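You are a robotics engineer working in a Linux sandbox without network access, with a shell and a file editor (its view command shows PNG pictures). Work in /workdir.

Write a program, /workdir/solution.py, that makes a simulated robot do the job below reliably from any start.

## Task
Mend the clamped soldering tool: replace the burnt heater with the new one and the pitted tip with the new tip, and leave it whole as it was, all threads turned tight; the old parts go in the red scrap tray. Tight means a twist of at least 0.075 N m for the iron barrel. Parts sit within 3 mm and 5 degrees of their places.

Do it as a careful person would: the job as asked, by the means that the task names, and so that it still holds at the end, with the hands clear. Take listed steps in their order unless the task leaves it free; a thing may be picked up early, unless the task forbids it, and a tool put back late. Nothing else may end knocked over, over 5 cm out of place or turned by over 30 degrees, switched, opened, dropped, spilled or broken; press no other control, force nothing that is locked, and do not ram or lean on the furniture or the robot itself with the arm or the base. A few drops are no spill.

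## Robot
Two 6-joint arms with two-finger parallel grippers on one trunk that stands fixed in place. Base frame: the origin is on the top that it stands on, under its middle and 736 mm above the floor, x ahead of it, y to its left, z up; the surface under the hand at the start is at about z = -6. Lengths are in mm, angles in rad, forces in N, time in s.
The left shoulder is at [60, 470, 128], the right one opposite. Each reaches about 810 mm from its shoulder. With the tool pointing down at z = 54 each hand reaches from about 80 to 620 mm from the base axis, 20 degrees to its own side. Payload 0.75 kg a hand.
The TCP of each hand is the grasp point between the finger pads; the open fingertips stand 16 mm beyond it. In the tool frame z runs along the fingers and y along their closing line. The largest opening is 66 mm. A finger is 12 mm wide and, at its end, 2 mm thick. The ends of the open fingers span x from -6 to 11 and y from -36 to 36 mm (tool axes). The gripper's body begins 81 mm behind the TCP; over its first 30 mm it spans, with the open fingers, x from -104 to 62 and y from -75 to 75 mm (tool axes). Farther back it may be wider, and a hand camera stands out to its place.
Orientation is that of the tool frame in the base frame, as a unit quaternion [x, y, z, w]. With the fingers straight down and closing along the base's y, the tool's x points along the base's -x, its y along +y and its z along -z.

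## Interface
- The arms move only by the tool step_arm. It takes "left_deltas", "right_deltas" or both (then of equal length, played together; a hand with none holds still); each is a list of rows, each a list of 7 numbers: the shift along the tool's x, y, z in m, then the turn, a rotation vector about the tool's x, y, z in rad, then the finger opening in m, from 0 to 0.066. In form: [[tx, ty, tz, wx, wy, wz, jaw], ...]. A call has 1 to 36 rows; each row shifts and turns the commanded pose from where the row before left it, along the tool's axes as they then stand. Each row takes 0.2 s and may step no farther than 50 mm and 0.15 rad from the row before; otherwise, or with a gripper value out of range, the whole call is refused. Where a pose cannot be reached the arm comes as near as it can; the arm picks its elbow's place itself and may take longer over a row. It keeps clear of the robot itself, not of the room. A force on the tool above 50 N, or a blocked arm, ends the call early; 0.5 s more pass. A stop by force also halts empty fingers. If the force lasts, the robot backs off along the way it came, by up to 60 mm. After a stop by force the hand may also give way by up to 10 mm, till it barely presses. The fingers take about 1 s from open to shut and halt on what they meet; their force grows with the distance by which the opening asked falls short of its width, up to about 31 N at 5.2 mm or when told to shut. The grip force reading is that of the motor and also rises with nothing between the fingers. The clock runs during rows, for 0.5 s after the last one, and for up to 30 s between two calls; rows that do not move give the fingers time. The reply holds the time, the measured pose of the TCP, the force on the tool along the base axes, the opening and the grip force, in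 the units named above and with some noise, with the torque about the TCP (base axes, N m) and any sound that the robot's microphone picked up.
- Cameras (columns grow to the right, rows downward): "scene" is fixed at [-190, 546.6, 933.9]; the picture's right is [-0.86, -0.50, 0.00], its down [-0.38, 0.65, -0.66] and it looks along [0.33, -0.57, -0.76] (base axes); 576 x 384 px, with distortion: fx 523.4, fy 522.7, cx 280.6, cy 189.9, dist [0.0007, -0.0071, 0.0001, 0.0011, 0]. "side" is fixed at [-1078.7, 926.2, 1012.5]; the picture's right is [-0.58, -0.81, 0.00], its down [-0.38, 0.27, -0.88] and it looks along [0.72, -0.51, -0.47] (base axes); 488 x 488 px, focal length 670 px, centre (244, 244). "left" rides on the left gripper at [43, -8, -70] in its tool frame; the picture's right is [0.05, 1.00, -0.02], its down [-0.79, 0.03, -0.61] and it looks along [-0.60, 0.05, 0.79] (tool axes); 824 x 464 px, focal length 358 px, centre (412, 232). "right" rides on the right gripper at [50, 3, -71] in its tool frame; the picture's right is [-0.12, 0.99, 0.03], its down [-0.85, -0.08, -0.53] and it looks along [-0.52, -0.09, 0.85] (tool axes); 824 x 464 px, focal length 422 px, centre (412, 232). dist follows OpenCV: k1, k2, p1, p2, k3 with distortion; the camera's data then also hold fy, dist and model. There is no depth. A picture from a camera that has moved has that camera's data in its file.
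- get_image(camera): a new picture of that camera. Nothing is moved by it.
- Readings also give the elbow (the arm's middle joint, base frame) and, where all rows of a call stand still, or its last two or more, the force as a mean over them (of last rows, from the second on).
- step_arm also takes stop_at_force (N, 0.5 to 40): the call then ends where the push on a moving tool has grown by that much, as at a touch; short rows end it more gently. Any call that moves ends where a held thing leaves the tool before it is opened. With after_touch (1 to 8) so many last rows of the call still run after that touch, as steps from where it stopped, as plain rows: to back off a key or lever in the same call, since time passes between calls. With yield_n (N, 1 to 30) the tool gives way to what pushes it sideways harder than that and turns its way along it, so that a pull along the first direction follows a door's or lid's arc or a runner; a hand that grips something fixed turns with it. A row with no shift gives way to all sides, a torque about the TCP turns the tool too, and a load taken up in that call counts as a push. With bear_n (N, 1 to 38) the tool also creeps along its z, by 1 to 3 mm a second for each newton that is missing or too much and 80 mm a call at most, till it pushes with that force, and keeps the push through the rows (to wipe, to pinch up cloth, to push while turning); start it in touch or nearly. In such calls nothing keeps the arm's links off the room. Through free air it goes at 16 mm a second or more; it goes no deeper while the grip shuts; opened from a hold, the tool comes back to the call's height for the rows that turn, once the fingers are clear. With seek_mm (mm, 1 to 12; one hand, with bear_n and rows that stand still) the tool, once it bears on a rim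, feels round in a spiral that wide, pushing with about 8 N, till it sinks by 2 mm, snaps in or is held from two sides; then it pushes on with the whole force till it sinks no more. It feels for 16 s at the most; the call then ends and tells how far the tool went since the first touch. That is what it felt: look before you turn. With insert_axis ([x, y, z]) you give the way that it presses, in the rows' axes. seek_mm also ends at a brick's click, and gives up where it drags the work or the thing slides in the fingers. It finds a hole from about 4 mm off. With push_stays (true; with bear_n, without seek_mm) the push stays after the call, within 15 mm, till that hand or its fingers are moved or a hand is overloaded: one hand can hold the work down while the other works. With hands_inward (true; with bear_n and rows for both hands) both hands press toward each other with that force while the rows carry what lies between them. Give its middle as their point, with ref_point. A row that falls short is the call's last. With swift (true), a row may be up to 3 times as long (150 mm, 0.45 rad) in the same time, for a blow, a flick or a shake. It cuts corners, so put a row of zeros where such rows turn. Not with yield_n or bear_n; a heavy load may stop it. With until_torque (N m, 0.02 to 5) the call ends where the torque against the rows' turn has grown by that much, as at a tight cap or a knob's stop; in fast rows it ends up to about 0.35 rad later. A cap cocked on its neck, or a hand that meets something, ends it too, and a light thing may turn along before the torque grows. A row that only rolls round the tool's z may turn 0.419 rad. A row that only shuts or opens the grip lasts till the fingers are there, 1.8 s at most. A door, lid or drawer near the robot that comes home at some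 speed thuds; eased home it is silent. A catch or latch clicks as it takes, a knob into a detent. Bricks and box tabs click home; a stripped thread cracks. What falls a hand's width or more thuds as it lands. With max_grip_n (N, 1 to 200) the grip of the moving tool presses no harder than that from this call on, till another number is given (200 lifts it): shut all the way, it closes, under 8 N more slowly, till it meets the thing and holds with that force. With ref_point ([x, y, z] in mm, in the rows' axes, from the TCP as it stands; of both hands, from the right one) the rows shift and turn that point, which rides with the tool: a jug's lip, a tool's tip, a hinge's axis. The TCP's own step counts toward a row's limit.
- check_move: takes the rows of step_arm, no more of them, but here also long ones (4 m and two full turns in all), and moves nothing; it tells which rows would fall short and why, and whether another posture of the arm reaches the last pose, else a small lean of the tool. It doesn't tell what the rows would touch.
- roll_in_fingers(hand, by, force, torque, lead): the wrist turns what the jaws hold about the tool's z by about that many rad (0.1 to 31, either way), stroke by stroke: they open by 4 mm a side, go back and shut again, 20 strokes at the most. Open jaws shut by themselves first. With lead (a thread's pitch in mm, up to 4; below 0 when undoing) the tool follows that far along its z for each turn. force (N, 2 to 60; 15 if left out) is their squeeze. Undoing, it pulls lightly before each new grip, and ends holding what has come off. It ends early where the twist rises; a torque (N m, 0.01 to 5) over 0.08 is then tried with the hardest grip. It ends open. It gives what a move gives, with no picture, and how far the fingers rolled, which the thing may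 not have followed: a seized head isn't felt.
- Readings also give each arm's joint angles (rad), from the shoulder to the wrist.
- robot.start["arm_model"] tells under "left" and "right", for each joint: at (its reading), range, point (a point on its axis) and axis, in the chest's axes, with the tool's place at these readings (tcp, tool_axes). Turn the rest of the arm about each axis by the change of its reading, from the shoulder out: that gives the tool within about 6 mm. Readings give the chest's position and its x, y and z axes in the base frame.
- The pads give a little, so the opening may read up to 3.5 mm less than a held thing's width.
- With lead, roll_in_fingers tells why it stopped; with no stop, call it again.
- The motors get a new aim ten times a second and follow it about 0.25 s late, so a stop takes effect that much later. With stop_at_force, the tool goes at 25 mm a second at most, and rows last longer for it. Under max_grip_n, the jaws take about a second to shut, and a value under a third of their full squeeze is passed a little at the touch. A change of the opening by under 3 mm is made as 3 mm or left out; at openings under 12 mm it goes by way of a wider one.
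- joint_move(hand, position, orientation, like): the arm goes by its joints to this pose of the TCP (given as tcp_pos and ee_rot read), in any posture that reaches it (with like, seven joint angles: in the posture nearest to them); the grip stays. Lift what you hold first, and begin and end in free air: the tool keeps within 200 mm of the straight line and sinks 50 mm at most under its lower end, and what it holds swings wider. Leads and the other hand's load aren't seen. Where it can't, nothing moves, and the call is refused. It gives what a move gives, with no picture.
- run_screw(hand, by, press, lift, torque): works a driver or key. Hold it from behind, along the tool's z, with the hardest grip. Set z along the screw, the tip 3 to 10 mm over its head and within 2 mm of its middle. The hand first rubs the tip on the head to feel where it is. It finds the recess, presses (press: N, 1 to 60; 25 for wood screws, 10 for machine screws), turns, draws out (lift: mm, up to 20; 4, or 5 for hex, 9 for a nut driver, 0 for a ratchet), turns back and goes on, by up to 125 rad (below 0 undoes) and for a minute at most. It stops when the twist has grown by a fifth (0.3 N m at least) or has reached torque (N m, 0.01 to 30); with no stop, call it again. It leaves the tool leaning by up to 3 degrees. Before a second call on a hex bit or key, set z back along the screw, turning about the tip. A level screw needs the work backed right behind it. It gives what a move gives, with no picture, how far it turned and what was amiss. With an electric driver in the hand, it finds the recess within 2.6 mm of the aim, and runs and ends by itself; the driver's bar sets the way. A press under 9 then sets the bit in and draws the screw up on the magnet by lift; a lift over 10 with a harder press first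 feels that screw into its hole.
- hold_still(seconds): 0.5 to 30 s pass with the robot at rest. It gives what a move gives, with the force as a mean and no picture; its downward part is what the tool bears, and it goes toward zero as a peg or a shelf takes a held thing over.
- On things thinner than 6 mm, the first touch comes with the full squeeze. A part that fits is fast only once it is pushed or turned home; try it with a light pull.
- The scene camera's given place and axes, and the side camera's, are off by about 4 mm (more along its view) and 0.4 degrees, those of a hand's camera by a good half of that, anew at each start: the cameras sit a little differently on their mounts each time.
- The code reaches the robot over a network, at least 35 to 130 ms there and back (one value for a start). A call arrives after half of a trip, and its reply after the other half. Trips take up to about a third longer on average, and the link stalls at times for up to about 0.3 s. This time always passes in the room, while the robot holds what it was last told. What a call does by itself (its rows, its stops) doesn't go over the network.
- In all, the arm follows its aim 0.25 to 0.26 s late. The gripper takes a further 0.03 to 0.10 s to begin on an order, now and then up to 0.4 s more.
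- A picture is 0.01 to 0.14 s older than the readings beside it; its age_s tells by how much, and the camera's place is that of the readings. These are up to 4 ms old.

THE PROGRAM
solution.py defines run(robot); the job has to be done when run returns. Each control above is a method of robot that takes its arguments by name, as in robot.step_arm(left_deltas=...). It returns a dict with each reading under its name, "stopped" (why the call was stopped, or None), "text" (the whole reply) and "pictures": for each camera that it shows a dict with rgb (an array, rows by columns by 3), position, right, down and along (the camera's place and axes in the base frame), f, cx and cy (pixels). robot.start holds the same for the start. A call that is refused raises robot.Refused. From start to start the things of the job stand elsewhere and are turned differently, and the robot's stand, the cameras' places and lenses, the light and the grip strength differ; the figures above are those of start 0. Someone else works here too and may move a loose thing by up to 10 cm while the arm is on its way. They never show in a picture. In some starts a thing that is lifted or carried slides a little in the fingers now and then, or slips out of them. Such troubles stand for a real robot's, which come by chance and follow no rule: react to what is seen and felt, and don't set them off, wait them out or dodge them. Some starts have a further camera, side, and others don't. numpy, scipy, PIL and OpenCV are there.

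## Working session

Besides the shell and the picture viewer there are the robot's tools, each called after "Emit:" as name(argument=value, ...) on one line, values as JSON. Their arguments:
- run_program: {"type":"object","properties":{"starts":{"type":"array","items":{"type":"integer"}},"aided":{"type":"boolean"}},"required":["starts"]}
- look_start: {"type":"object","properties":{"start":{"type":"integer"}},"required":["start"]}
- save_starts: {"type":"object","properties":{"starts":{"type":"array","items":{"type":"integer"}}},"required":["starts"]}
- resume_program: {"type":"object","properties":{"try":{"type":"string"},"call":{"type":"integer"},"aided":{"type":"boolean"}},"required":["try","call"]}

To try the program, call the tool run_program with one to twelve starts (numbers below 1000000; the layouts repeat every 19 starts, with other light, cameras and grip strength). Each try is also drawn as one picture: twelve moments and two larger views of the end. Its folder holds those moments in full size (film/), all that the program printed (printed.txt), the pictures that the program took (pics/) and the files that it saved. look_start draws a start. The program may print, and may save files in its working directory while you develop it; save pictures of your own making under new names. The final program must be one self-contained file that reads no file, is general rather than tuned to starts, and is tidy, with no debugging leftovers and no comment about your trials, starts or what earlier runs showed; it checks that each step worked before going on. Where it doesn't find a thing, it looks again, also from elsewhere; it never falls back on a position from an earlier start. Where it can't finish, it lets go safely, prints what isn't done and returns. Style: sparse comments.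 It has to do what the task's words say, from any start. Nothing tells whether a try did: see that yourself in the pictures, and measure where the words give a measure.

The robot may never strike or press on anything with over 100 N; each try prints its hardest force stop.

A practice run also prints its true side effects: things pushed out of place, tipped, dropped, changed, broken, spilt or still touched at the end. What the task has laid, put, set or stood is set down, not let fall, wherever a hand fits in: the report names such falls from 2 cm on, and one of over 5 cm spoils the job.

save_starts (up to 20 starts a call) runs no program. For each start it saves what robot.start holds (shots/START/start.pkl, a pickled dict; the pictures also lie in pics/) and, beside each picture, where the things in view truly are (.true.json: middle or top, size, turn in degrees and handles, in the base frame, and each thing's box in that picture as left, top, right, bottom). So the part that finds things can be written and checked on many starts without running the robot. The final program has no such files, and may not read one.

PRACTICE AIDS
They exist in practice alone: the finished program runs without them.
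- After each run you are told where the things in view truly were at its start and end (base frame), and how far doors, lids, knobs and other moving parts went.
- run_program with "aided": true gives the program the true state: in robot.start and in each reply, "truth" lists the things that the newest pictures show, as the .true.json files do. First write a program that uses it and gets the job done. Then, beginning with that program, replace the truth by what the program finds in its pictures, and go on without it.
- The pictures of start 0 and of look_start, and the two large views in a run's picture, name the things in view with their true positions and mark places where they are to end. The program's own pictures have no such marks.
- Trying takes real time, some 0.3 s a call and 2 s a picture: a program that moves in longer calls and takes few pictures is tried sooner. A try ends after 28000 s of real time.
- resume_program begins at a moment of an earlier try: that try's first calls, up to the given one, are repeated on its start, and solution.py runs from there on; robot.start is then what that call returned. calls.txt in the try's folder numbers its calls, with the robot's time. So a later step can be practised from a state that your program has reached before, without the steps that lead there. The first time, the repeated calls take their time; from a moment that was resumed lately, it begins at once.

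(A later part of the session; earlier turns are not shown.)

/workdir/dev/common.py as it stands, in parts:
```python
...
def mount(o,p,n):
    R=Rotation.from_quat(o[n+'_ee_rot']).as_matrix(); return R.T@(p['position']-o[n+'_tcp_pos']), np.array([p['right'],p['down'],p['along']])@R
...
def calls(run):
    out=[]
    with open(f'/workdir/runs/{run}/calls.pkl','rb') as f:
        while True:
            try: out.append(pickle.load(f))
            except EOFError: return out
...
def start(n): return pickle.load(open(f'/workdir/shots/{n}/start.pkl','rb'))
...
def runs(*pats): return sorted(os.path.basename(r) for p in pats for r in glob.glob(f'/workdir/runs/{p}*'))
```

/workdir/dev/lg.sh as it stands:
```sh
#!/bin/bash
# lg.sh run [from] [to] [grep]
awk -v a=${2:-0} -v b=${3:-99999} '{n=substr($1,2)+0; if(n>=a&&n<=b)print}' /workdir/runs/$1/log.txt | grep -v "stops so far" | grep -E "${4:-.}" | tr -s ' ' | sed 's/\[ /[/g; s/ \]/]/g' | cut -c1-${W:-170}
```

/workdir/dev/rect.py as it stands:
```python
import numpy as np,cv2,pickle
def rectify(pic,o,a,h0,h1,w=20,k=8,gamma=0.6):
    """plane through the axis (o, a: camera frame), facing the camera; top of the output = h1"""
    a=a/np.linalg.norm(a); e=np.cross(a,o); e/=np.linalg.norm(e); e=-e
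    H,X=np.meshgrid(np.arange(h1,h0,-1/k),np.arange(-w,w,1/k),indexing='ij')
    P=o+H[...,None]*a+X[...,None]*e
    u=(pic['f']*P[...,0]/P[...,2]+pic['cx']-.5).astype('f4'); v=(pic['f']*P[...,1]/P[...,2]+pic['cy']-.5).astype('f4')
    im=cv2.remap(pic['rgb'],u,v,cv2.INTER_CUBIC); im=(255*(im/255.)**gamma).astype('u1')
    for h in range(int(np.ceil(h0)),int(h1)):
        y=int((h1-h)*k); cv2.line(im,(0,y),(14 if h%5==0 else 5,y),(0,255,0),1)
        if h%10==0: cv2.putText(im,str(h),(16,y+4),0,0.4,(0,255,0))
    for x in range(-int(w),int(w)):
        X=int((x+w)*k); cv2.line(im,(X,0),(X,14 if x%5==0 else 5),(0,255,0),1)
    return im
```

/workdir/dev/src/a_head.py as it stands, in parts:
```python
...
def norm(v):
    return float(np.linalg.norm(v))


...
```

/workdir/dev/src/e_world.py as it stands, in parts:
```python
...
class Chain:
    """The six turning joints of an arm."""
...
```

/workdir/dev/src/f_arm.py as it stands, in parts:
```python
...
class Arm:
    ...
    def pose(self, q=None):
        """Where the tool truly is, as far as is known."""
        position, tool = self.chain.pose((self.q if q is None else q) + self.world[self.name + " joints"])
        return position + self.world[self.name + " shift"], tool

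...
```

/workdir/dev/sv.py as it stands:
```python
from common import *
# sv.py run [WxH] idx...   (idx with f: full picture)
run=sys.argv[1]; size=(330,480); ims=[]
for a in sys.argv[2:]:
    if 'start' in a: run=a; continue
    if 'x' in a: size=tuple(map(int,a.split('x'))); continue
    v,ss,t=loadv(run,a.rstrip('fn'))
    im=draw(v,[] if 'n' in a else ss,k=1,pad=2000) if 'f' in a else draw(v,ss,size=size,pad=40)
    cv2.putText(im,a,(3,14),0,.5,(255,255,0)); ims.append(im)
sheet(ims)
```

Emit:
run_program(starts=[50,41,45,46,47,48,49,51], aided=true)

```text
start 50: the program ran to its end; ended at 514 s after 398 calls; force stops 2, the hardest at 60 N; side effects: none; picture: runs/019_start50/film.png
truly, at the start (base frame, mm): new tip middle [259.0, -150.0, 36.0], turned -91.0 degrees; new heater middle [270.0, -207.0, 39.0], turned 87.0 degrees; iron barrel middle [120.0, -63.0, 165.0], turned 89.0 degrees; red scrap tray top [175.0, 156.0, -1.0], turned 89.0 degrees; spares block middle [278.0, -180.0, 11.0], turned 87.0 degrees; red scrap tray middle [175.0, 156.0, 6.0], turned 89.0 degrees; unplugged cord middle [60.0, 145.0, 1.0]
truly, at the end (base frame, mm): new tip middle [262.0, -142.0, 36.0], turned -90.0 degrees; new heater middle [120.0, -63.0, 163.0], turned 88.0 degrees; iron barrel middle [102.0, -229.0, 31.0], turned -75.0 degrees; burnt heater middle [167.0, 147.0, 4.0], turned -121.0 degrees; pitted tip middle [186.0, 158.0, 3.0], turned 19.0 degrees; red scrap tray top [175.0, 156.0, -1.0], turned 89.0 degrees; loose mains plug middle [-70.0, 330.0, 4.0], turned 135.0 degrees; spares block middle [282.0, -172.0, 11.0], turned 88.0 degrees; soldering iron leaflet middle [-198.0, -134.0, 121.0], turned 80.0 degrees
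Not done: fitting the new tip, screwing on the barrel (the new tip could not be taken).

start 41: the program ran to its end; ended at 681 s after 557 calls; force stops 0; side effects: none; picture: runs/019_start41/film.png
truly, at the start (base frame, mm): new tip middle [56.0, 148.0, 38.0], turned 4.0 degrees; new heater middle [80.0, 191.0, 41.0], turned -116.0 degrees; iron barrel middle [155.0, 111.0, 176.0], turned -85.0 degrees; red scrap tray top [124.0, -112.0, -1.0], turned -85.0 degrees; soldering iron leaflet middle [375.0, 273.0, 134.0], turned -98.0 degrees; loose mains plug middle [419.0, -282.0, 3.0], turned -72.0 degrees; spares block middle [60.0, 169.0, 11.0], turned -116.0 degrees
truly, at the end (base frame, mm): new tip middle [155.0, 111.0, 205.0], turned -51.0 degrees; iron barrel middle [155.0, 111.0, 176.0], turned -100.0 degrees; burnt heater middle [143.0, -102.0, 3.0], turned 50.0 degrees; pitted tip middle [111.0, -106.0, 2.0], turned -10.0 degrees; red scrap tray top [125.0, -112.0, -1.0], turned -85.0 degrees; spares block middle [60.0, 169.0, 11.0], turned -116.0 degrees; red scrap tray middle [125.0, -112.0, 5.0], turned -85.0 degrees; soldering iron leaflet middle [375.0, 273.0, 134.0], turned -98.0 degrees; unplugged cord middle [271.0, -84.0, 0.0]
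The iron is mended.

start 45: the program ran to its end; ended at 650 s after 550 calls; force stops 0; side effects: none; picture: runs/019_start45/film.png
truly, at the start (base frame, mm): new tip middle [225.0, 71.0, 37.0], turned -168.0 degrees; new heater middle [207.0, 94.0, 39.0], turned -71.0 degrees; iron barrel middle [122.0, -16.0, 164.0], turned -89.0 degrees; red scrap tray top [76.0, -237.0, 1.0], turned -89.0 degrees; loose mains plug middle [324.0, -419.0, 5.0], turned -62.0 degrees; unplugged cord middle [197.0, -222.0, 2.0]; red scrap tray middle [76.0, -237.0, 8.0], turned -89.0 degrees
truly, at the end (base frame, mm): new tip middle [121.0, -16.0, 191.0], turned 160.0 degrees; new heater middle [121.0, -16.0, 162.0], turned -104.0 degrees; iron barrel middle [122.0, -16.0, 164.0], turned -28.0 degrees; burnt heater middle [90.0, -231.0, 5.0], turned 154.0 degrees; pitted tip middle [54.0, -230.0, 4.0], turned 176.0 degrees; red scrap tray top [76.0, -237.0, 1.0], turned -89.0 degrees; red scrap tray middle [76.0, -237.0, 8.0], turned -89.0 degrees; unplugged cord middle [197.0, -222.0, 2.0]; spares block middle [209.0, 67.0, 12.0], turned -71.0 degrees; soldering iron leaflet middle [386.0, 83.0, 138.0], turned -89.0 degrees; loose mains plug middle [324.0, -419.0, 5.0], turned -62.0 degrees
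The iron is mended.

start 46: the program ran to its end; ended at 611 s after 481 calls; force stops 0; side effects: none; picture: runs/019_start46/film.png
truly, at the start (base frame, mm): new tip middle [251.0, 127.0, 41.0], turned 136.0 degrees; new heater middle [252.0, 191.0, 43.0], turned -110.0 degrees; iron barrel middle [184.0, 27.0, 185.0], turned -89.0 degrees; pitted tip middle [184.0, 27.0, 217.0], turned -89.0 degrees; red scrap tray top [137.0, -193.0, -1.0], turned -89.0 degrees; spares block middle [233.0, 166.0, 12.0], turned -110.0 degrees; unplugged cord middle [292.0, -167.0, 0.0]; soldering iron leaflet middle [479.0, 43.0, 119.0], turned -71.0 degrees; red scrap tray middle [137.0, -193.0, 6.0], turned -89.0 degrees; loose mains plug middle [385.0, -400.0, 3.0], turned -86.0 degrees
truly, at the end (base frame, mm): new tip middle [184.0, 27.0, 217.0], turned 158.0 degrees; new heater middle [184.0, 27.0, 183.0], turned -104.0 degrees; iron barrel middle [184.0, 27.0, 185.0], turned -166.0 degrees; burnt heater middle [151.0, -191.0, 4.0], turned 146.0 degrees; pitted tip middle [121.0, -188.0, 3.0], turned 164.0 degrees; red scrap tray top [137.0, -193.0, -1.0], turned -89.0 degrees; red scrap tray middle [137.0, -193.0, 6.0], turned -89.0 degrees; spares block middle [233.0, 165.0, 12.0], turned -110.0 degrees; unplugged cord middle [292.0, -167.0, 0.0]; loose mains plug middle [385.0, -400.0, 3.0], turned -86.0 degrees
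The iron is mended.

start 47: the program ran to its end; ended at 663 s after 541 calls; force stops 0; side effects: none; picture: runs/019_start47/film.png
truly, at the start (base frame, mm): new tip middle [4.0, 135.0, 34.0], turned 149.0 degrees; new heater middle [13.0, 173.0, 36.0], turned -103.0 degrees; iron barrel middle [121.0, 41.0, 166.0], turned -94.0 degrees; red scrap tray top [56.0, -175.0, -3.0], turned -94.0 degrees; soldering iron leaflet middle [380.0, 206.0, 125.0], turned -101.0 degrees; unplugged cord middle [194.0, -170.0, -3.0]; red scrap tray middle [56.0, -175.0, 4.0], turned -94.0 degrees; spares block middle [-1.0, 148.0, 8.0], turned -103.0 degrees; loose mains plug middle [305.0, -389.0, 0.0], turned -59.0 degrees
truly, at the end (base frame, mm): new tip middle [122.0, 42.0, 194.0], turned 130.0 degrees; new heater middle [122.0, 42.0, 163.0], turned -63.0 degrees; iron barrel middle [121.0, 41.0, 166.0], turned 161.0 degrees; burnt heater middle [73.0, -173.0, 1.0], turned -14.0 degrees; pitted tip middle [40.0, -165.0, 0.0], turned 158.0 degrees; red scrap tray top [56.0, -175.0, -3.0], turned -94.0 degrees; red scrap tray middle [56.0, -175.0, 4.0], turned -94.0 degrees; spares block middle [0.0, 147.0, 8.0], turned -103.0 degrees; unplugged cord middle [194.0, -170.0, -3.0]; soldering iron leaflet middle [380.0, 206.0, 125.0], turned -101.0 degrees; loose mains plug middle [305.0, -389.0, 0.0], turned -59.0 degrees
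The iron is mended.

start 48: the program ran to its end; ended at 69 s after 50 calls; force stops 0; side effects: none; picture: runs/019_start48/film.png
truly, at the start (base frame, mm): new tip middle [259.0, 216.0, 32.0], turned -128.0 degrees; new heater middle [289.0, 246.0, 35.0], turned -124.0 degrees; iron barrel middle [158.0, 10.0, 163.0], turned -94.0 degrees; red scrap tray top [91.0, -205.0, -5.0], turned -94.0 degrees; loose mains plug middle [335.0, -423.0, -1.0], turned -92.0 degrees; spares block middle [267.0, 228.0, 7.0], turned -124.0 degrees; soldering iron leaflet middle [482.0, -19.0, 121.0], turned -95.0 degrees; unplugged cord middle [261.0, -185.0, -4.0]
truly, at the end (base frame, mm): new tip middle [259.0, 216.0, 32.0], turned -128.0 degrees; new heater middle [289.0, 246.0, 35.0], turned -124.0 degrees; iron barrel middle [158.0, 10.0, 163.0], turned -94.0 degrees; pitted tip middle [158.0, 10.0, 191.0], turned -94.0 degrees; red scrap tray top [91.0, -205.0, -5.0], turned -94.0 degrees; red scrap tray middle [91.0, -205.0, 2.0], turned -94.0 degrees; unplugged cord middle [261.0, -185.0, -4.0]; spares block middle [267.0, 228.0, 7.0], turned -124.0 degrees; loose mains plug middle [335.0, -423.0, -1.0], turned -92.0 degrees
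Not done: taking off the barrel, scrapping the pitted tip, scrapping the burnt heater, fitting the new heater, fitting the new tip, screwing on the barrel (lost sight of the iron).

start 49: the program ran to its end; ended at 738 s after 518 calls; force stops 0; side effects: none; picture: runs/019_start49/film.png
truly, at the start (base frame, mm): new tip middle [198.0, 117.0, 42.0], turned -97.0 degrees; new heater middle [209.0, 179.0, 44.0], turned -100.0 degrees; iron barrel middle [152.0, 0.0, 175.0], turned -95.0 degrees; red scrap tray top [85.0, -215.0, 4.0], turned -95.0 degrees; unplugged cord middle [223.0, -212.0, 5.0]; red scrap tray middle [85.0, -215.0, 11.0], turned -95.0 degrees; soldering iron leaflet middle [438.0, 114.0, 131.0], turned -93.0 degrees; loose mains plug middle [369.0, -402.0, 8.0], turned -53.0 degrees; spares block middle [197.0, 154.0, 15.0], turned -100.0 degrees
truly, at the end (base frame, mm): new tip middle [149.0, -4.0, 203.0], turned -138.0 degrees; new heater middle [151.0, -2.0, 173.0], turned 60.0 degrees; iron barrel middle [-37.0, 229.0, 11.0], turned 32.0 degrees; burnt heater middle [95.0, -208.0, 8.0], turned 157.0 degrees; pitted tip middle [65.0, -210.0, 7.0], turned 173.0 degrees; red scrap tray top [79.0, -215.0, 4.0], turned -95.0 degrees; red scrap tray middle [79.0, -215.0, 11.0], turned -95.0 degrees; spares block middle [197.0, 156.0, 15.0], turned -101.0 degrees; unplugged cord middle [223.0, -212.0, 5.0]; soldering iron leaflet middle [438.0, 114.0, 131.0], turned -93.0 degrees; loose mains plug middle [369.0, -402.0, 8.0], turned -53.0 degrees
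The iron is mended.

start 51: the program ran to its end; ended at 373 s after 300 calls; force stops 0; side effects: none; picture: runs/019_start51/film.png
truly, at the start (base frame, mm): new tip middle [167.0, 96.0, 38.0], turned -166.0 degrees; new heater middle [171.0, 160.0, 41.0], turned -107.0 degrees; iron barrel middle [93.0, -21.0, 180.0], turned -88.0 degrees; red scrap tray top [52.0, -243.0, -3.0], turned -88.0 degrees; loose mains plug middle [306.0, -447.0, 1.0], turned -48.0 degrees; unplugged cord middle [175.0, -233.0, -2.0]; soldering iron leaflet middle [378.0, 182.0, 136.0], turned -100.0 degrees; red scrap tray middle [52.0, -243.0, 4.0], turned -88.0 degrees
truly, at the end (base frame, mm): new tip middle [167.0, 96.0, 38.0], turned -166.0 degrees; new heater middle [171.0, 160.0, 41.0], turned -107.0 degrees; iron barrel middle [252.0, -168.0, 32.0], turned -63.0 degrees; burnt heater middle [68.0, -234.0, 2.0], turned 7.0 degrees; pitted tip middle [34.0, -238.0, 1.0], turned 3.0 degrees; red scrap tray top [52.0, -243.0, -3.0], turned -88.0 degrees; red scrap tray middle [52.0, -243.0, 4.0], turned -88.0 degrees; unplugged cord middle [175.0, -233.0, -2.0]; loose mains plug middle [306.0, -447.0, 1.0], turned -48.0 degrees
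Not done: fitting the new heater, fitting the new tip, screwing on the barrel (the new heater could not be taken).
```

```bash
cd /workdir/dev; W=130 ./lg.sh 019_start48 0 60 "sight|iron \[" | sed 's/np.float64//g' | cut -c1-200; echo; W=120 ./lg.sh 019_start51 200 300 "upright new h|patches spa|sight left new h|choose left" | head -16; echo;  W=130 ./lg.sh 019_start50 215 400 ">>|seize|fitted" | head -12; echo; W=150 ./lg.sh 019_start49 250 520 ">>|seize|fitted|offset|gap|truth new" | tail -22
```

```text
#14 18s iron [((0.7757405453438696), array([158.34, 2.78, 110.65])), ((0.7883865461895367), array([174.23, 35.
#15 18s sight left iron 0.78 443 [-14.86 -34.61 -10.27] [1.21 -1.25] [31.27 28.34 32.58] 0.95 [v1]
#16 18s sight right iron 0.8 447 [3.85 6.17 6.37] [-0.57 1.29] [29. 26.94 24.83] 0.915 [v2]
#18 23s sight left iron 0.78 443 [-1.84 -5.37 0.51] [0.44 -0.65] [8.17 6.36 7.39] 0.907 [v3]
#20 25s sight left iron 0.77 443 [-1.59 -0.09 -0.87] [0.47 -0.15] [4.2 2.7 3.03] 0.9 [v4]
#22 27s sight left iron 0.81 443 [1.45 0.66 -0.74] [-0.01 -0.74] [4.44 3.81 4.6] 0.904 [v5]
#24 30s sight right iron 0.81 441 [-10.29 -1.15 0.7] [0.26 -0.36] [6.64 5.03 7.] 0.906 [v6]
#26 33s sight right iron 0.8 443 [0.42 -1.24 0.41] [-0.5 -0.15] [3.65 2.62 2.94] 0.908 [v7]
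#28 35s sight right iron 0.8 447 [1.9 2.66 -1.7] [0.23 0.83] [4.07 3.98 4.23] 0.91 [v8]
#48 65s sight left iron 0.81 239 [-0.27 1.45 0.04] [0.24 -0.21] [7.14 6.53 6.03] 0.908 [v17]
#50 69s sight left iron 0.62 9 [0.18 0.16 -0.02] [0.03 0.04] [3.53 2.26 3.13] 0.908 [v18]
#50 69s TROUBLE lost sight of the iron 

#215 276s patches spares block Patch(match=0.5334477168176045, middle=array([159. , 121.8 , 4.75]), along=array([0.26, 0
#215 276s choose left 0.0 0.001 [191.04 217.58 105.24] [0. 0. -1.] 
#217 281s choose left 0.0 0.001 [81.34 186.37 105.24] [0. 0. -1.] 
#219 285s choose left 0.0 0.0 [131.36 218.95 105.24] [0. 0. -1.] 
#221 287s upright new heater [0. 0.07 0.27] [116.2 129.02 3.6] [v48]
#221 287s upright new heater [0. 0.16 0.36] [167.26 99.74 4.45] [v49]
#221 287s upright new heater [0. 0. 0.77] [181.19 153.33 4.45] [v50]
#241 314s patches spares block Patch(match=0.4355873603843176, middle=array([156. , 124.8 , 3.49]), along=array([0.26, 0
#241 314s choose left 0.0 0.0 [168.95 224.97 105.24] [0. 0. -1.] 
#243 316s choose left 0.0 0.0 [67.34 173.17 105.24] [0. 0. -1.] 
#245 317s choose left 0.0 0.015 [110.13 214.78 105.24] [0. 0. -1.] 
#247 318s upright new heater [0.12 0.13 0.13] [100.78 112.41 3.7] [v62]
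#247 318s upright new heater [0.13 0.13 0.15] [95.75 114.32 3.69] [v63]
#247 318s upright new heater [0.16 0.2 0.2] [102.34 63.41 4.73] [v64]
#267 341s patches spares block Patch(match=0.504075815408075, middle=array([159. , 124.8 , 3.49]), along=array([0.26, 0.
#267 341s choose left 0.0 0.015 [150.98 225.48 105.24] [0. 0. -1.] 

#239 317s seize new heater 2.4 [1. -0.5 3.7 -0.03 0.19 0.18] 
#272 350s >> step_arm None ['heard: snap'] 
#281 356s fitted -0.943 [0.22 0.47] [2, 2] 
#296 382s >> step_arm None ['left hand out of reach, approached as far as the arm can: row 10 (row 10: joint 5 at its end (1 is at
#300 385s >> step_arm None ['left hand out of reach, approached as far as the arm can: row 2 (row 2: joint 5 at its end (1 is at t
#329 426s >> step_arm stopped in row 2 (right hand): the force on the tool passed its limit at 50 N (the readings are from after t
#342 437s >> step_arm stopped in row 2 (right hand): the force on the tool passed its limit at 60 N (the readings are from after t
#343 438s seize new tip 0.0 [1.2 0.2 1.5 -0.02 0.05 0.05] 
#350 451s >> step_arm None ['left hand out of reach, approached as far as the arm can: row 14 (row 14: joint 5 at its end (1 is at
#352 453s >> step_arm None ['left hand out of reach, approached as far as the arm can: row 6 (row 6: joint 5 at its end (1 is at t
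#354 454s >> step_arm None ['left hand out of reach, approached as far as the arm can: row 1 (row 1: joint 5 at its end (1 is at t
#356 454s >> step_arm None ['left hand out of reach, approached as far as the arm can: row 1 (row 1: joint 5 at its end (1 is at t

#270 363s truth new tip 198,116,19 t0 y-97| new heater 153,-1,139 t1 y-140| barrel 296,-211,0 t0 y-93| tray 79,-215,0 t0 y-95| spares block 197,153,0 
#284 382s seize new tip 5.4 [-1.6 -1.5 -1. -0.07 -0.16 0.05] 
#299 401s offset [-7.47 39.75 84.63] [0.09 -1.] [3, 3] 
#303 404s offset [0.5 -2.36 76.83] [-0.18 -0.35] [3, 2] 
#312 412s offset [-0.6 -0.69 71.86] [0.43 -0.74] [3, 2] 
#317 417s offset [1.02 -2.52 63.53] [-0.51 -1.86] [3, 2] 
#323 422s offset [0.55 -0.49 43.38] [-0.08 -1.01] [3, 3] 
#333 434s fitted 0.613 [0.51 0.88] [2, 3] 
#333 434s truth new tip 155,0,181 t2 y-86| new heater 154,0,139 t2 y-140| 
#335 439s truth new tip 155,0,181 t2 y-86| new heater 154,0,139 t2 y-140| barrel 296,-211,0 t0 y-93| tray 79,-215,0 t0 y-95| spares block 197,153,0 t0
#348 453s seize barrel 22.1 [0.3 0.7 1.2 -0.17 0.17 -0.02] 
#357 465s offset [-14.74 -42.29 98.01] [-0.18 0.36] [4, 1] 
#361 470s offset [1.79 4.41 95.46] [-0.37 0.87] [4, 4] 
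#365 474s offset [-0.79 3.28 76.96] [0.41 4.59] [4, 3] 
#376 488s offset [-0.8 4.88 66.43] [0.33 -0.35] [3, 2] 
#387 504s offset [-1.81 4.27 65.33] [-0.18 0.99] [3, 2] 
#396 520s offset [-5.63 2.3 64.63] [-0.68 0.78] [2, 1] 
#407 537s offset [-4.22 4.07 64.39] [0.46 0.61] [2, 2] 
#419 558s offset [-2.81 0.85 63.4] [-0.06 -0.53] [2, 2] 
#454 622s >> step_arm None ['heard: thud'] 
#516 733s gap 0.0 
#518 738s truth new tip 149,-4,181 t5 y-138| new heater 151,-2,139 t5 y60| barrel -37,229,-6 t90 y32| tray 79,-215,0 t0 y-95| spares block 197,156,0 t
```

```bash
cd /workdir/dev; W=150 ./lg.sh 019_start49 348 456 "sight (left|right) (barrel|new tip)|drive|settle|truth|surprise" | head -40;  python3 sv.py 019_start48 17f 18f 019_start51 48f 50f || rm m0.png; python3 - <<'E'
from common import *
for r in runs('018','019'):
    s=pickle.load(open(f'../runs/{r}/start.pkl','rb')); o=[]
    for a in ('left','right'):
        p,ax=mount(s,s['pictures'][a],a); f=s['pictures'][a]['f']; pitch=np.degrees(np.arctan2(-ax[2][0],ax[2][2])); o+=[p.astype(int),'edge %.0f'%(pitch-np.degrees(np.arctan(232/f)))]
    print(r,*o)
E
```

```text
#350 456s sight right barrel 0.74 274 [0.87 -0.5 -0.02] [1.02 0.57] [0.79 0.93 1.] 0.922 [v146]
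#353 462s sight left new tip 0.78 96 [0.45 -0.26 -0.17] [0.03 1.32] [2.12 2.06 3.18] 0.922 [v149]
#355 465s sight right barrel 0.75 273 [0.03 -0.16 0.26] [-0.16 0.37] [0.25 0.58 0.8] 0.922 [v150]
#356 465s sight left barrel 0.78 169 [-6.95 0.06 -1.81] [-1.52 1.84] [5.26 5.79 5.08] 0.922 [v151]
#356 465s sight left new tip 0.81 96 [-0.07 0.35 -0.04] [0.46 0.96] [0.3 0.64 2.49] 0.923 [v154]
#357 465s sight right barrel 0.75 273 [-0.01 -0.12 0.16] [-0.17 0.36] [0.1 0.2 0.53] 0.923 [v155]
#357 465s sight right new tip 0.39 37 [1.4 0.49 -0.58] [1.41 0.66] [2.73 2.18 2.32] 0.923 [v158]
#359 470s sight right barrel 0.78 272 [-0.04 -0.1 0.15] [-0.04 0.38] [0.23 0.56 0.69] 0.923 [v159]
#360 470s sight left barrel 0.78 169 [-0.19 1.16 -0.06] [-1.15 2.22] [2.02 2.96 3.68] 0.923 [v161]
#360 470s sight left new tip 0.81 96 [-0.14 0.43 0.01] [0.54 0.99] [0.24 0.51 2.28] 0.923 [v163]
#361 470s sight right barrel 0.79 272 [-0.02 -0.06 0.07] [-0.02 0.54] [0.1 0.2 0.48] 0.923 [v164]
#361 470s sight right new tip 0.63 42 [-2.04 -0.19 0.5] [1.54 0.91] [1.38 1.12 1.03] 0.923 [v167]
#363 474s sight right barrel 0.52 285 [0.44 3.06 -2.36] [-0.45 0.21] [0.23 0.56 0.67] 0.923 [v168]
#364 474s sight left barrel 0.79 142 [1.73 -2.16 0.61] [0.5 4.21] [1.43 2. 2.] 0.922 [v169]
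#364 474s surprise 43.98 
#364 474s sight left new tip 0.81 75 [1.09 -4.85 -0.48] [-0.56 -0.06] [0.37 0.6 1.87] 0.922 [v172]
#364 474s surprise 21.429 
#365 474s sight right barrel 0.75 276 [-0.8 1.29 -0.25] [0.16 4.51] [1.68 1.52 1.62] 0.922 [v173]
#365 474s sight right new tip 0.08 16 [-1.64 1.31 0.25] [0.02 -0.23] [2.03 2.01 2.14] 0.922 [v176]
#373 488s settle right 8 [-0.77 -1.41 -1.49 -0.43 0.09 0.56] 
#374 488s sight right barrel 0.23 272 [-0.48 1.16 0.41] [-1.04 0.09] [0.25 0.58 0.77] 0.922 [v177]
#375 488s sight left barrel 0.19 211 [3.52 1.4 -0.29] [0.16 -0.5] [2.33 3.49 3.32] 0.922 [v179]
#375 488s sight left new tip 0.74 59 [-2.89 1.56 0.7] [-1.27 -0.77] [0.4 0.72 2.99] 0.922 [v181]
#376 488s sight right barrel 0.23 272 [-0.61 1.22 0.36] [-0.85 -0.02] [0.25 0.58 0.77] 0.922 [v182]
#376 488s sight right new tip 0.39 21 [-8.19 5.72 3.58] [0.14 -0.97] [1.66 1.56 2.28] 0.922 [v185]
#384 504s settle right 8 [-1.08 -0.79 -0.02 0.99 0.08 -0.08] 
#385 504s sight right barrel 0.16 274 [-1.93 0.65 0.84] [1.02 0.31] [0.33 0.79 0.94] 0.922 [v186]
#386 504s sight left barrel 0.19 101 [-4.14 -5.96 7.74] [-0.37 0.38] [2.21 3.7 2.98] 0.922 [v188]
#386 504s surprise 17.31 
#386 504s sight left new tip 0.78 34 [1.34 -5.05 -0.81] [-2.7 -1.23] [1.83 2.01 3.34] 0.922 [v190]
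#387 504s sight right barrel 0.18 268 [-1. 0.58 0.52] [-0.53 0.53] [0.33 0.79 0.94] 0.922 [v191]
#387 504s surprise 21.965 
#387 504s sight right new tip 0.25 56 [1.31 -8.39 -2.89] [-1.14 0.74] [2.57 2.52 3.16] 0.922 [v194]
#393 520s settle right 6 [-0.48 -0.3 1.02 0.73 0.63 1.05] 
#394 520s sight right barrel 0.2 275 [-1.43 2.12 -2.35] [0.75 0.43] [0.4 0.96 1.08] 0.922 [v195]
#395 520s sight left barrel 0.19 101 [-4.98 -4.15 8.47] [-1.28 -0.16] [2.63 4.15 3.54] 0.922 [v197]
#395 520s sight left new tip 0.71 54 [-0.9 -4.58 -0.35] [-4.32 -2.5] [0.35 0.57 2.94] 0.922 [v199]
#395 520s surprise 49.99 
#396 520s sight right barrel 0.19 274 [-1.7 1.55 -1.15] [0.45 0.34] [0.4 0.96 1.08] 0.922 [v200]
#396 520s sight right new tip 0.0 0 [0. 0. 0.] [-0.49 -0.12] [1.68 1.76 2.86] 0.922 [v203]
018_start40 [ 56  -9 -75] edge 8 [ 41  -1 -70] edge 4
018_start41 [ 44   0 -69] edge 8 [ 43   3 -71] edge 8
018_start42 [ 47   0 -69] edge 7 [ 52  -2 -72] edge 5
018_start43 [ 52   0 -75] edge 8 [ 43   3 -71] edge 7
018_start44 [ 51   2 -75] edge 3 [ 50   2 -72] edge 1
018_start50 [ 46   1 -71] edge -1 [ 43   9 -74] edge 2
019_start41 [ 44   0 -69] edge 8 [ 43   3 -71] edge 8
019_start45 [ 54  -5 -72] edge 5 [ 54  -1 -75] edge 1
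019_start46 [ 53  -8 -74] edge 5 [ 45   0 -73] edge 5
019_start47 [ 54   1 -73] edge 9 [ 44   2 -69] edge 5
019_start48 [ 49  -9 -73] edge 5 [ 49  -1 -72] edge 4
019_start49 [ 53  -6 -72] edge 7 [ 46   0 -73] edge 5
019_start50 [ 46   1 -71] edge -1 [ 43   9 -74] edge 2
019_start51 [ 47  -6 -74] edge 9 [ 45   5 -72] edge 6
```

View /workdir/dev/m0.png

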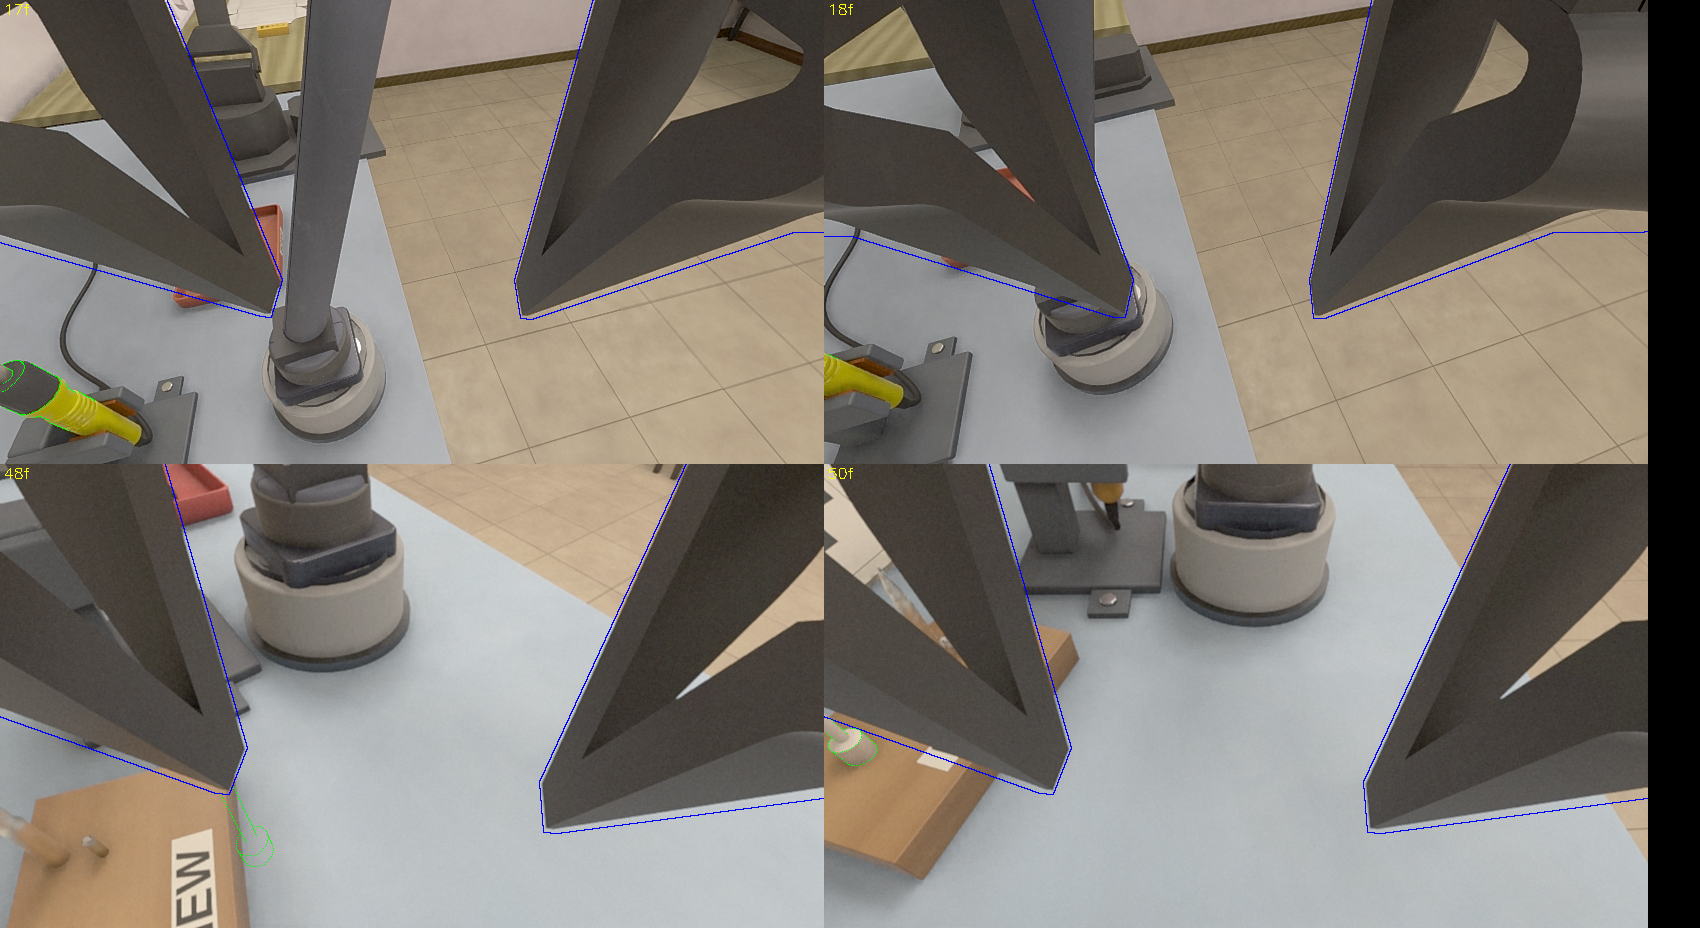

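```bash
cd /workdir/dev; grep -h ">>" ../runs/019_start48/log.txt | head -2 | cut -c1-700; for r in ../runs/019*; do echo $r $(grep -c "out of reach" $r/log.txt) $(grep -o "row [0-9]*: [^(]*" $r/log.txt | cut -d: -f2 | sort | uniq -c | cut -c1-70); done; python3 - <<'E'
from common import *
for r in ('019_start48','019_start51'):
  ch=Chain(start(0)['arm_model']['left'],np.array([0,0,128.])); k=0
  for c in calls(r):
    if 'left_deltas' in c[2]:
        d=ch.pose(c[4]['left'])[0]-c[3]['left_tcp_pos']
        if norm(d)>25 and k<4: k+=1; print(r,c[0],d,c[4]['left'],c[3]['left_joint angles'])
E
```

```text
#35 44s   >> step_arm None ['left hand out of reach, approached as far as the arm can: row 1 (row 1: joint 5 at its end (1 is at the shoulder); short by 10.0 mm and 0.052 rad)'] 
#47 65s   >> step_arm None ["left hand out of reach, approached as far as the arm can: row 9 (row 9: the arm would meet the robot's body; short by 3.0 mm and 0.0 rad)"] 
../runs/019_start41 0
../runs/019_start45 2 2 joint 5 at its end
../runs/019_start46 0
../runs/019_start47 0
../runs/019_start48 3 1 joint 5 at its end 1 the arm would meet the robot's body; short by 3.0 mm and 0.0 1 the arm would meet the robot's body; short by 9.0 mm and 0.01
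../runs/019_start49 0
../runs/019_start50 13 4 joint 1, 5 at its end 9 joint 5 at its end
../runs/019_start51 30 25 joint 1, 5 at its end 5 joint 5 at its end
019_start48 35 [42.33 85.82  0.87] [ 0.15 -0.3   1.48  0.02  2.2  -0.  ] [0.635, -0.319, 0.0, 1.497, 0.03, 2.19, -0.017]
019_start48 37 [130.12   2.15   1.44] [ 1.24 -0.5   1.75  0.02  1.61 -0.01] [1.805, -0.518, 0.0, 1.77, -0.014, 1.602, 0.049]
019_start48 47 [261.04 -88.91 -24.63] [ 1.24  0.48  0.79  0.04  1.91 -0.  ] [1.871, 0.009, 0.0, 1.381, 0.023, 1.655, -0.031]
019_start48 49 [ 283.9  -110.73  -34.14] [1.24 0.51 0.91 0.04 1.83 0.02] [1.946, 0.009, 0.0, 1.527, 0.019, 1.587, -0.007]
019_start51 33 [73.3  21.78 11.75] [ 0.85 -0.3   1.49 -0.07  2.28 -0.02] [1.265, -0.429, 0.0, 1.613, -0.047, 2.194, -0.093]
019_start51 35 [31.06 60.98 19.75] [ 0.19 -0.3   1.48 -0.07  2.27 -0.02] [0.527, -0.377, 0.0, 1.611, -0.019, 2.182, -0.178]
019_start51 37 [117.81 -23.38   1.13] [ 1.39 -0.45  1.71 -0.07  1.69 -0.02] [1.93, -0.583, 0.0, 1.822, -0.098, 1.625, 0.007]
019_start51 216 [133.07  46.16   1.27] [ 0.99 -0.1   2.08 -0.06  1.25 -0.86] [1.477, -0.168, 0.0, 2.155, -0.03, 1.157, -0.883]
```

```bash
cd /workdir/dev; python3 sv.py 019_start49 280x420 161 169 179 164 168 177 || rm m0.png; python3 - <<'E'
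from common import *
for c in calls('019_start49'):
    if 358<=c[0]<=373: o=c[3]; print(c[0],o['right_tcp_pos'],o['right_opening'],o['right_ft_force'],len(c[2]['right_deltas']))
E
```

```text
358 [150.6, 5.8, 264.8] 22.1 [-3.6, -13.8, -8.6] 6
362 [147.4, 5.9, 245.9] 22.1 [2.9, 10.9, 15.5] 5
366 [143.4, 0.9, 246.7] 22.1 [1.7, 7.2, 18.5] 2
367 [144.5, 1.9, 246.5] 22.1 [-1.8, -9.0, 10.8] 2
368 [145.0, 2.1, 246.4] 22.1 [-2.0, -9.7, 12.7] 2
369 [144.8, 2.2, 246.4] 22.1 [0.0, -3.9, 17.0] 2
370 [144.5, 3.0, 246.1] 22.1 [-2.8, -9.6, 16.5] 2
371 [145.2, 4.7, 237.7] 22.2 [-1.0, -8.1, 13.3] 2
372 [145.3, 4.6, 237.6] 22.2 [-0.2, -0.7, 16.9] 2
373 [145.5, 4.6, 237.6] 22.2 [0.9, 5.6, 21.1] 2
```

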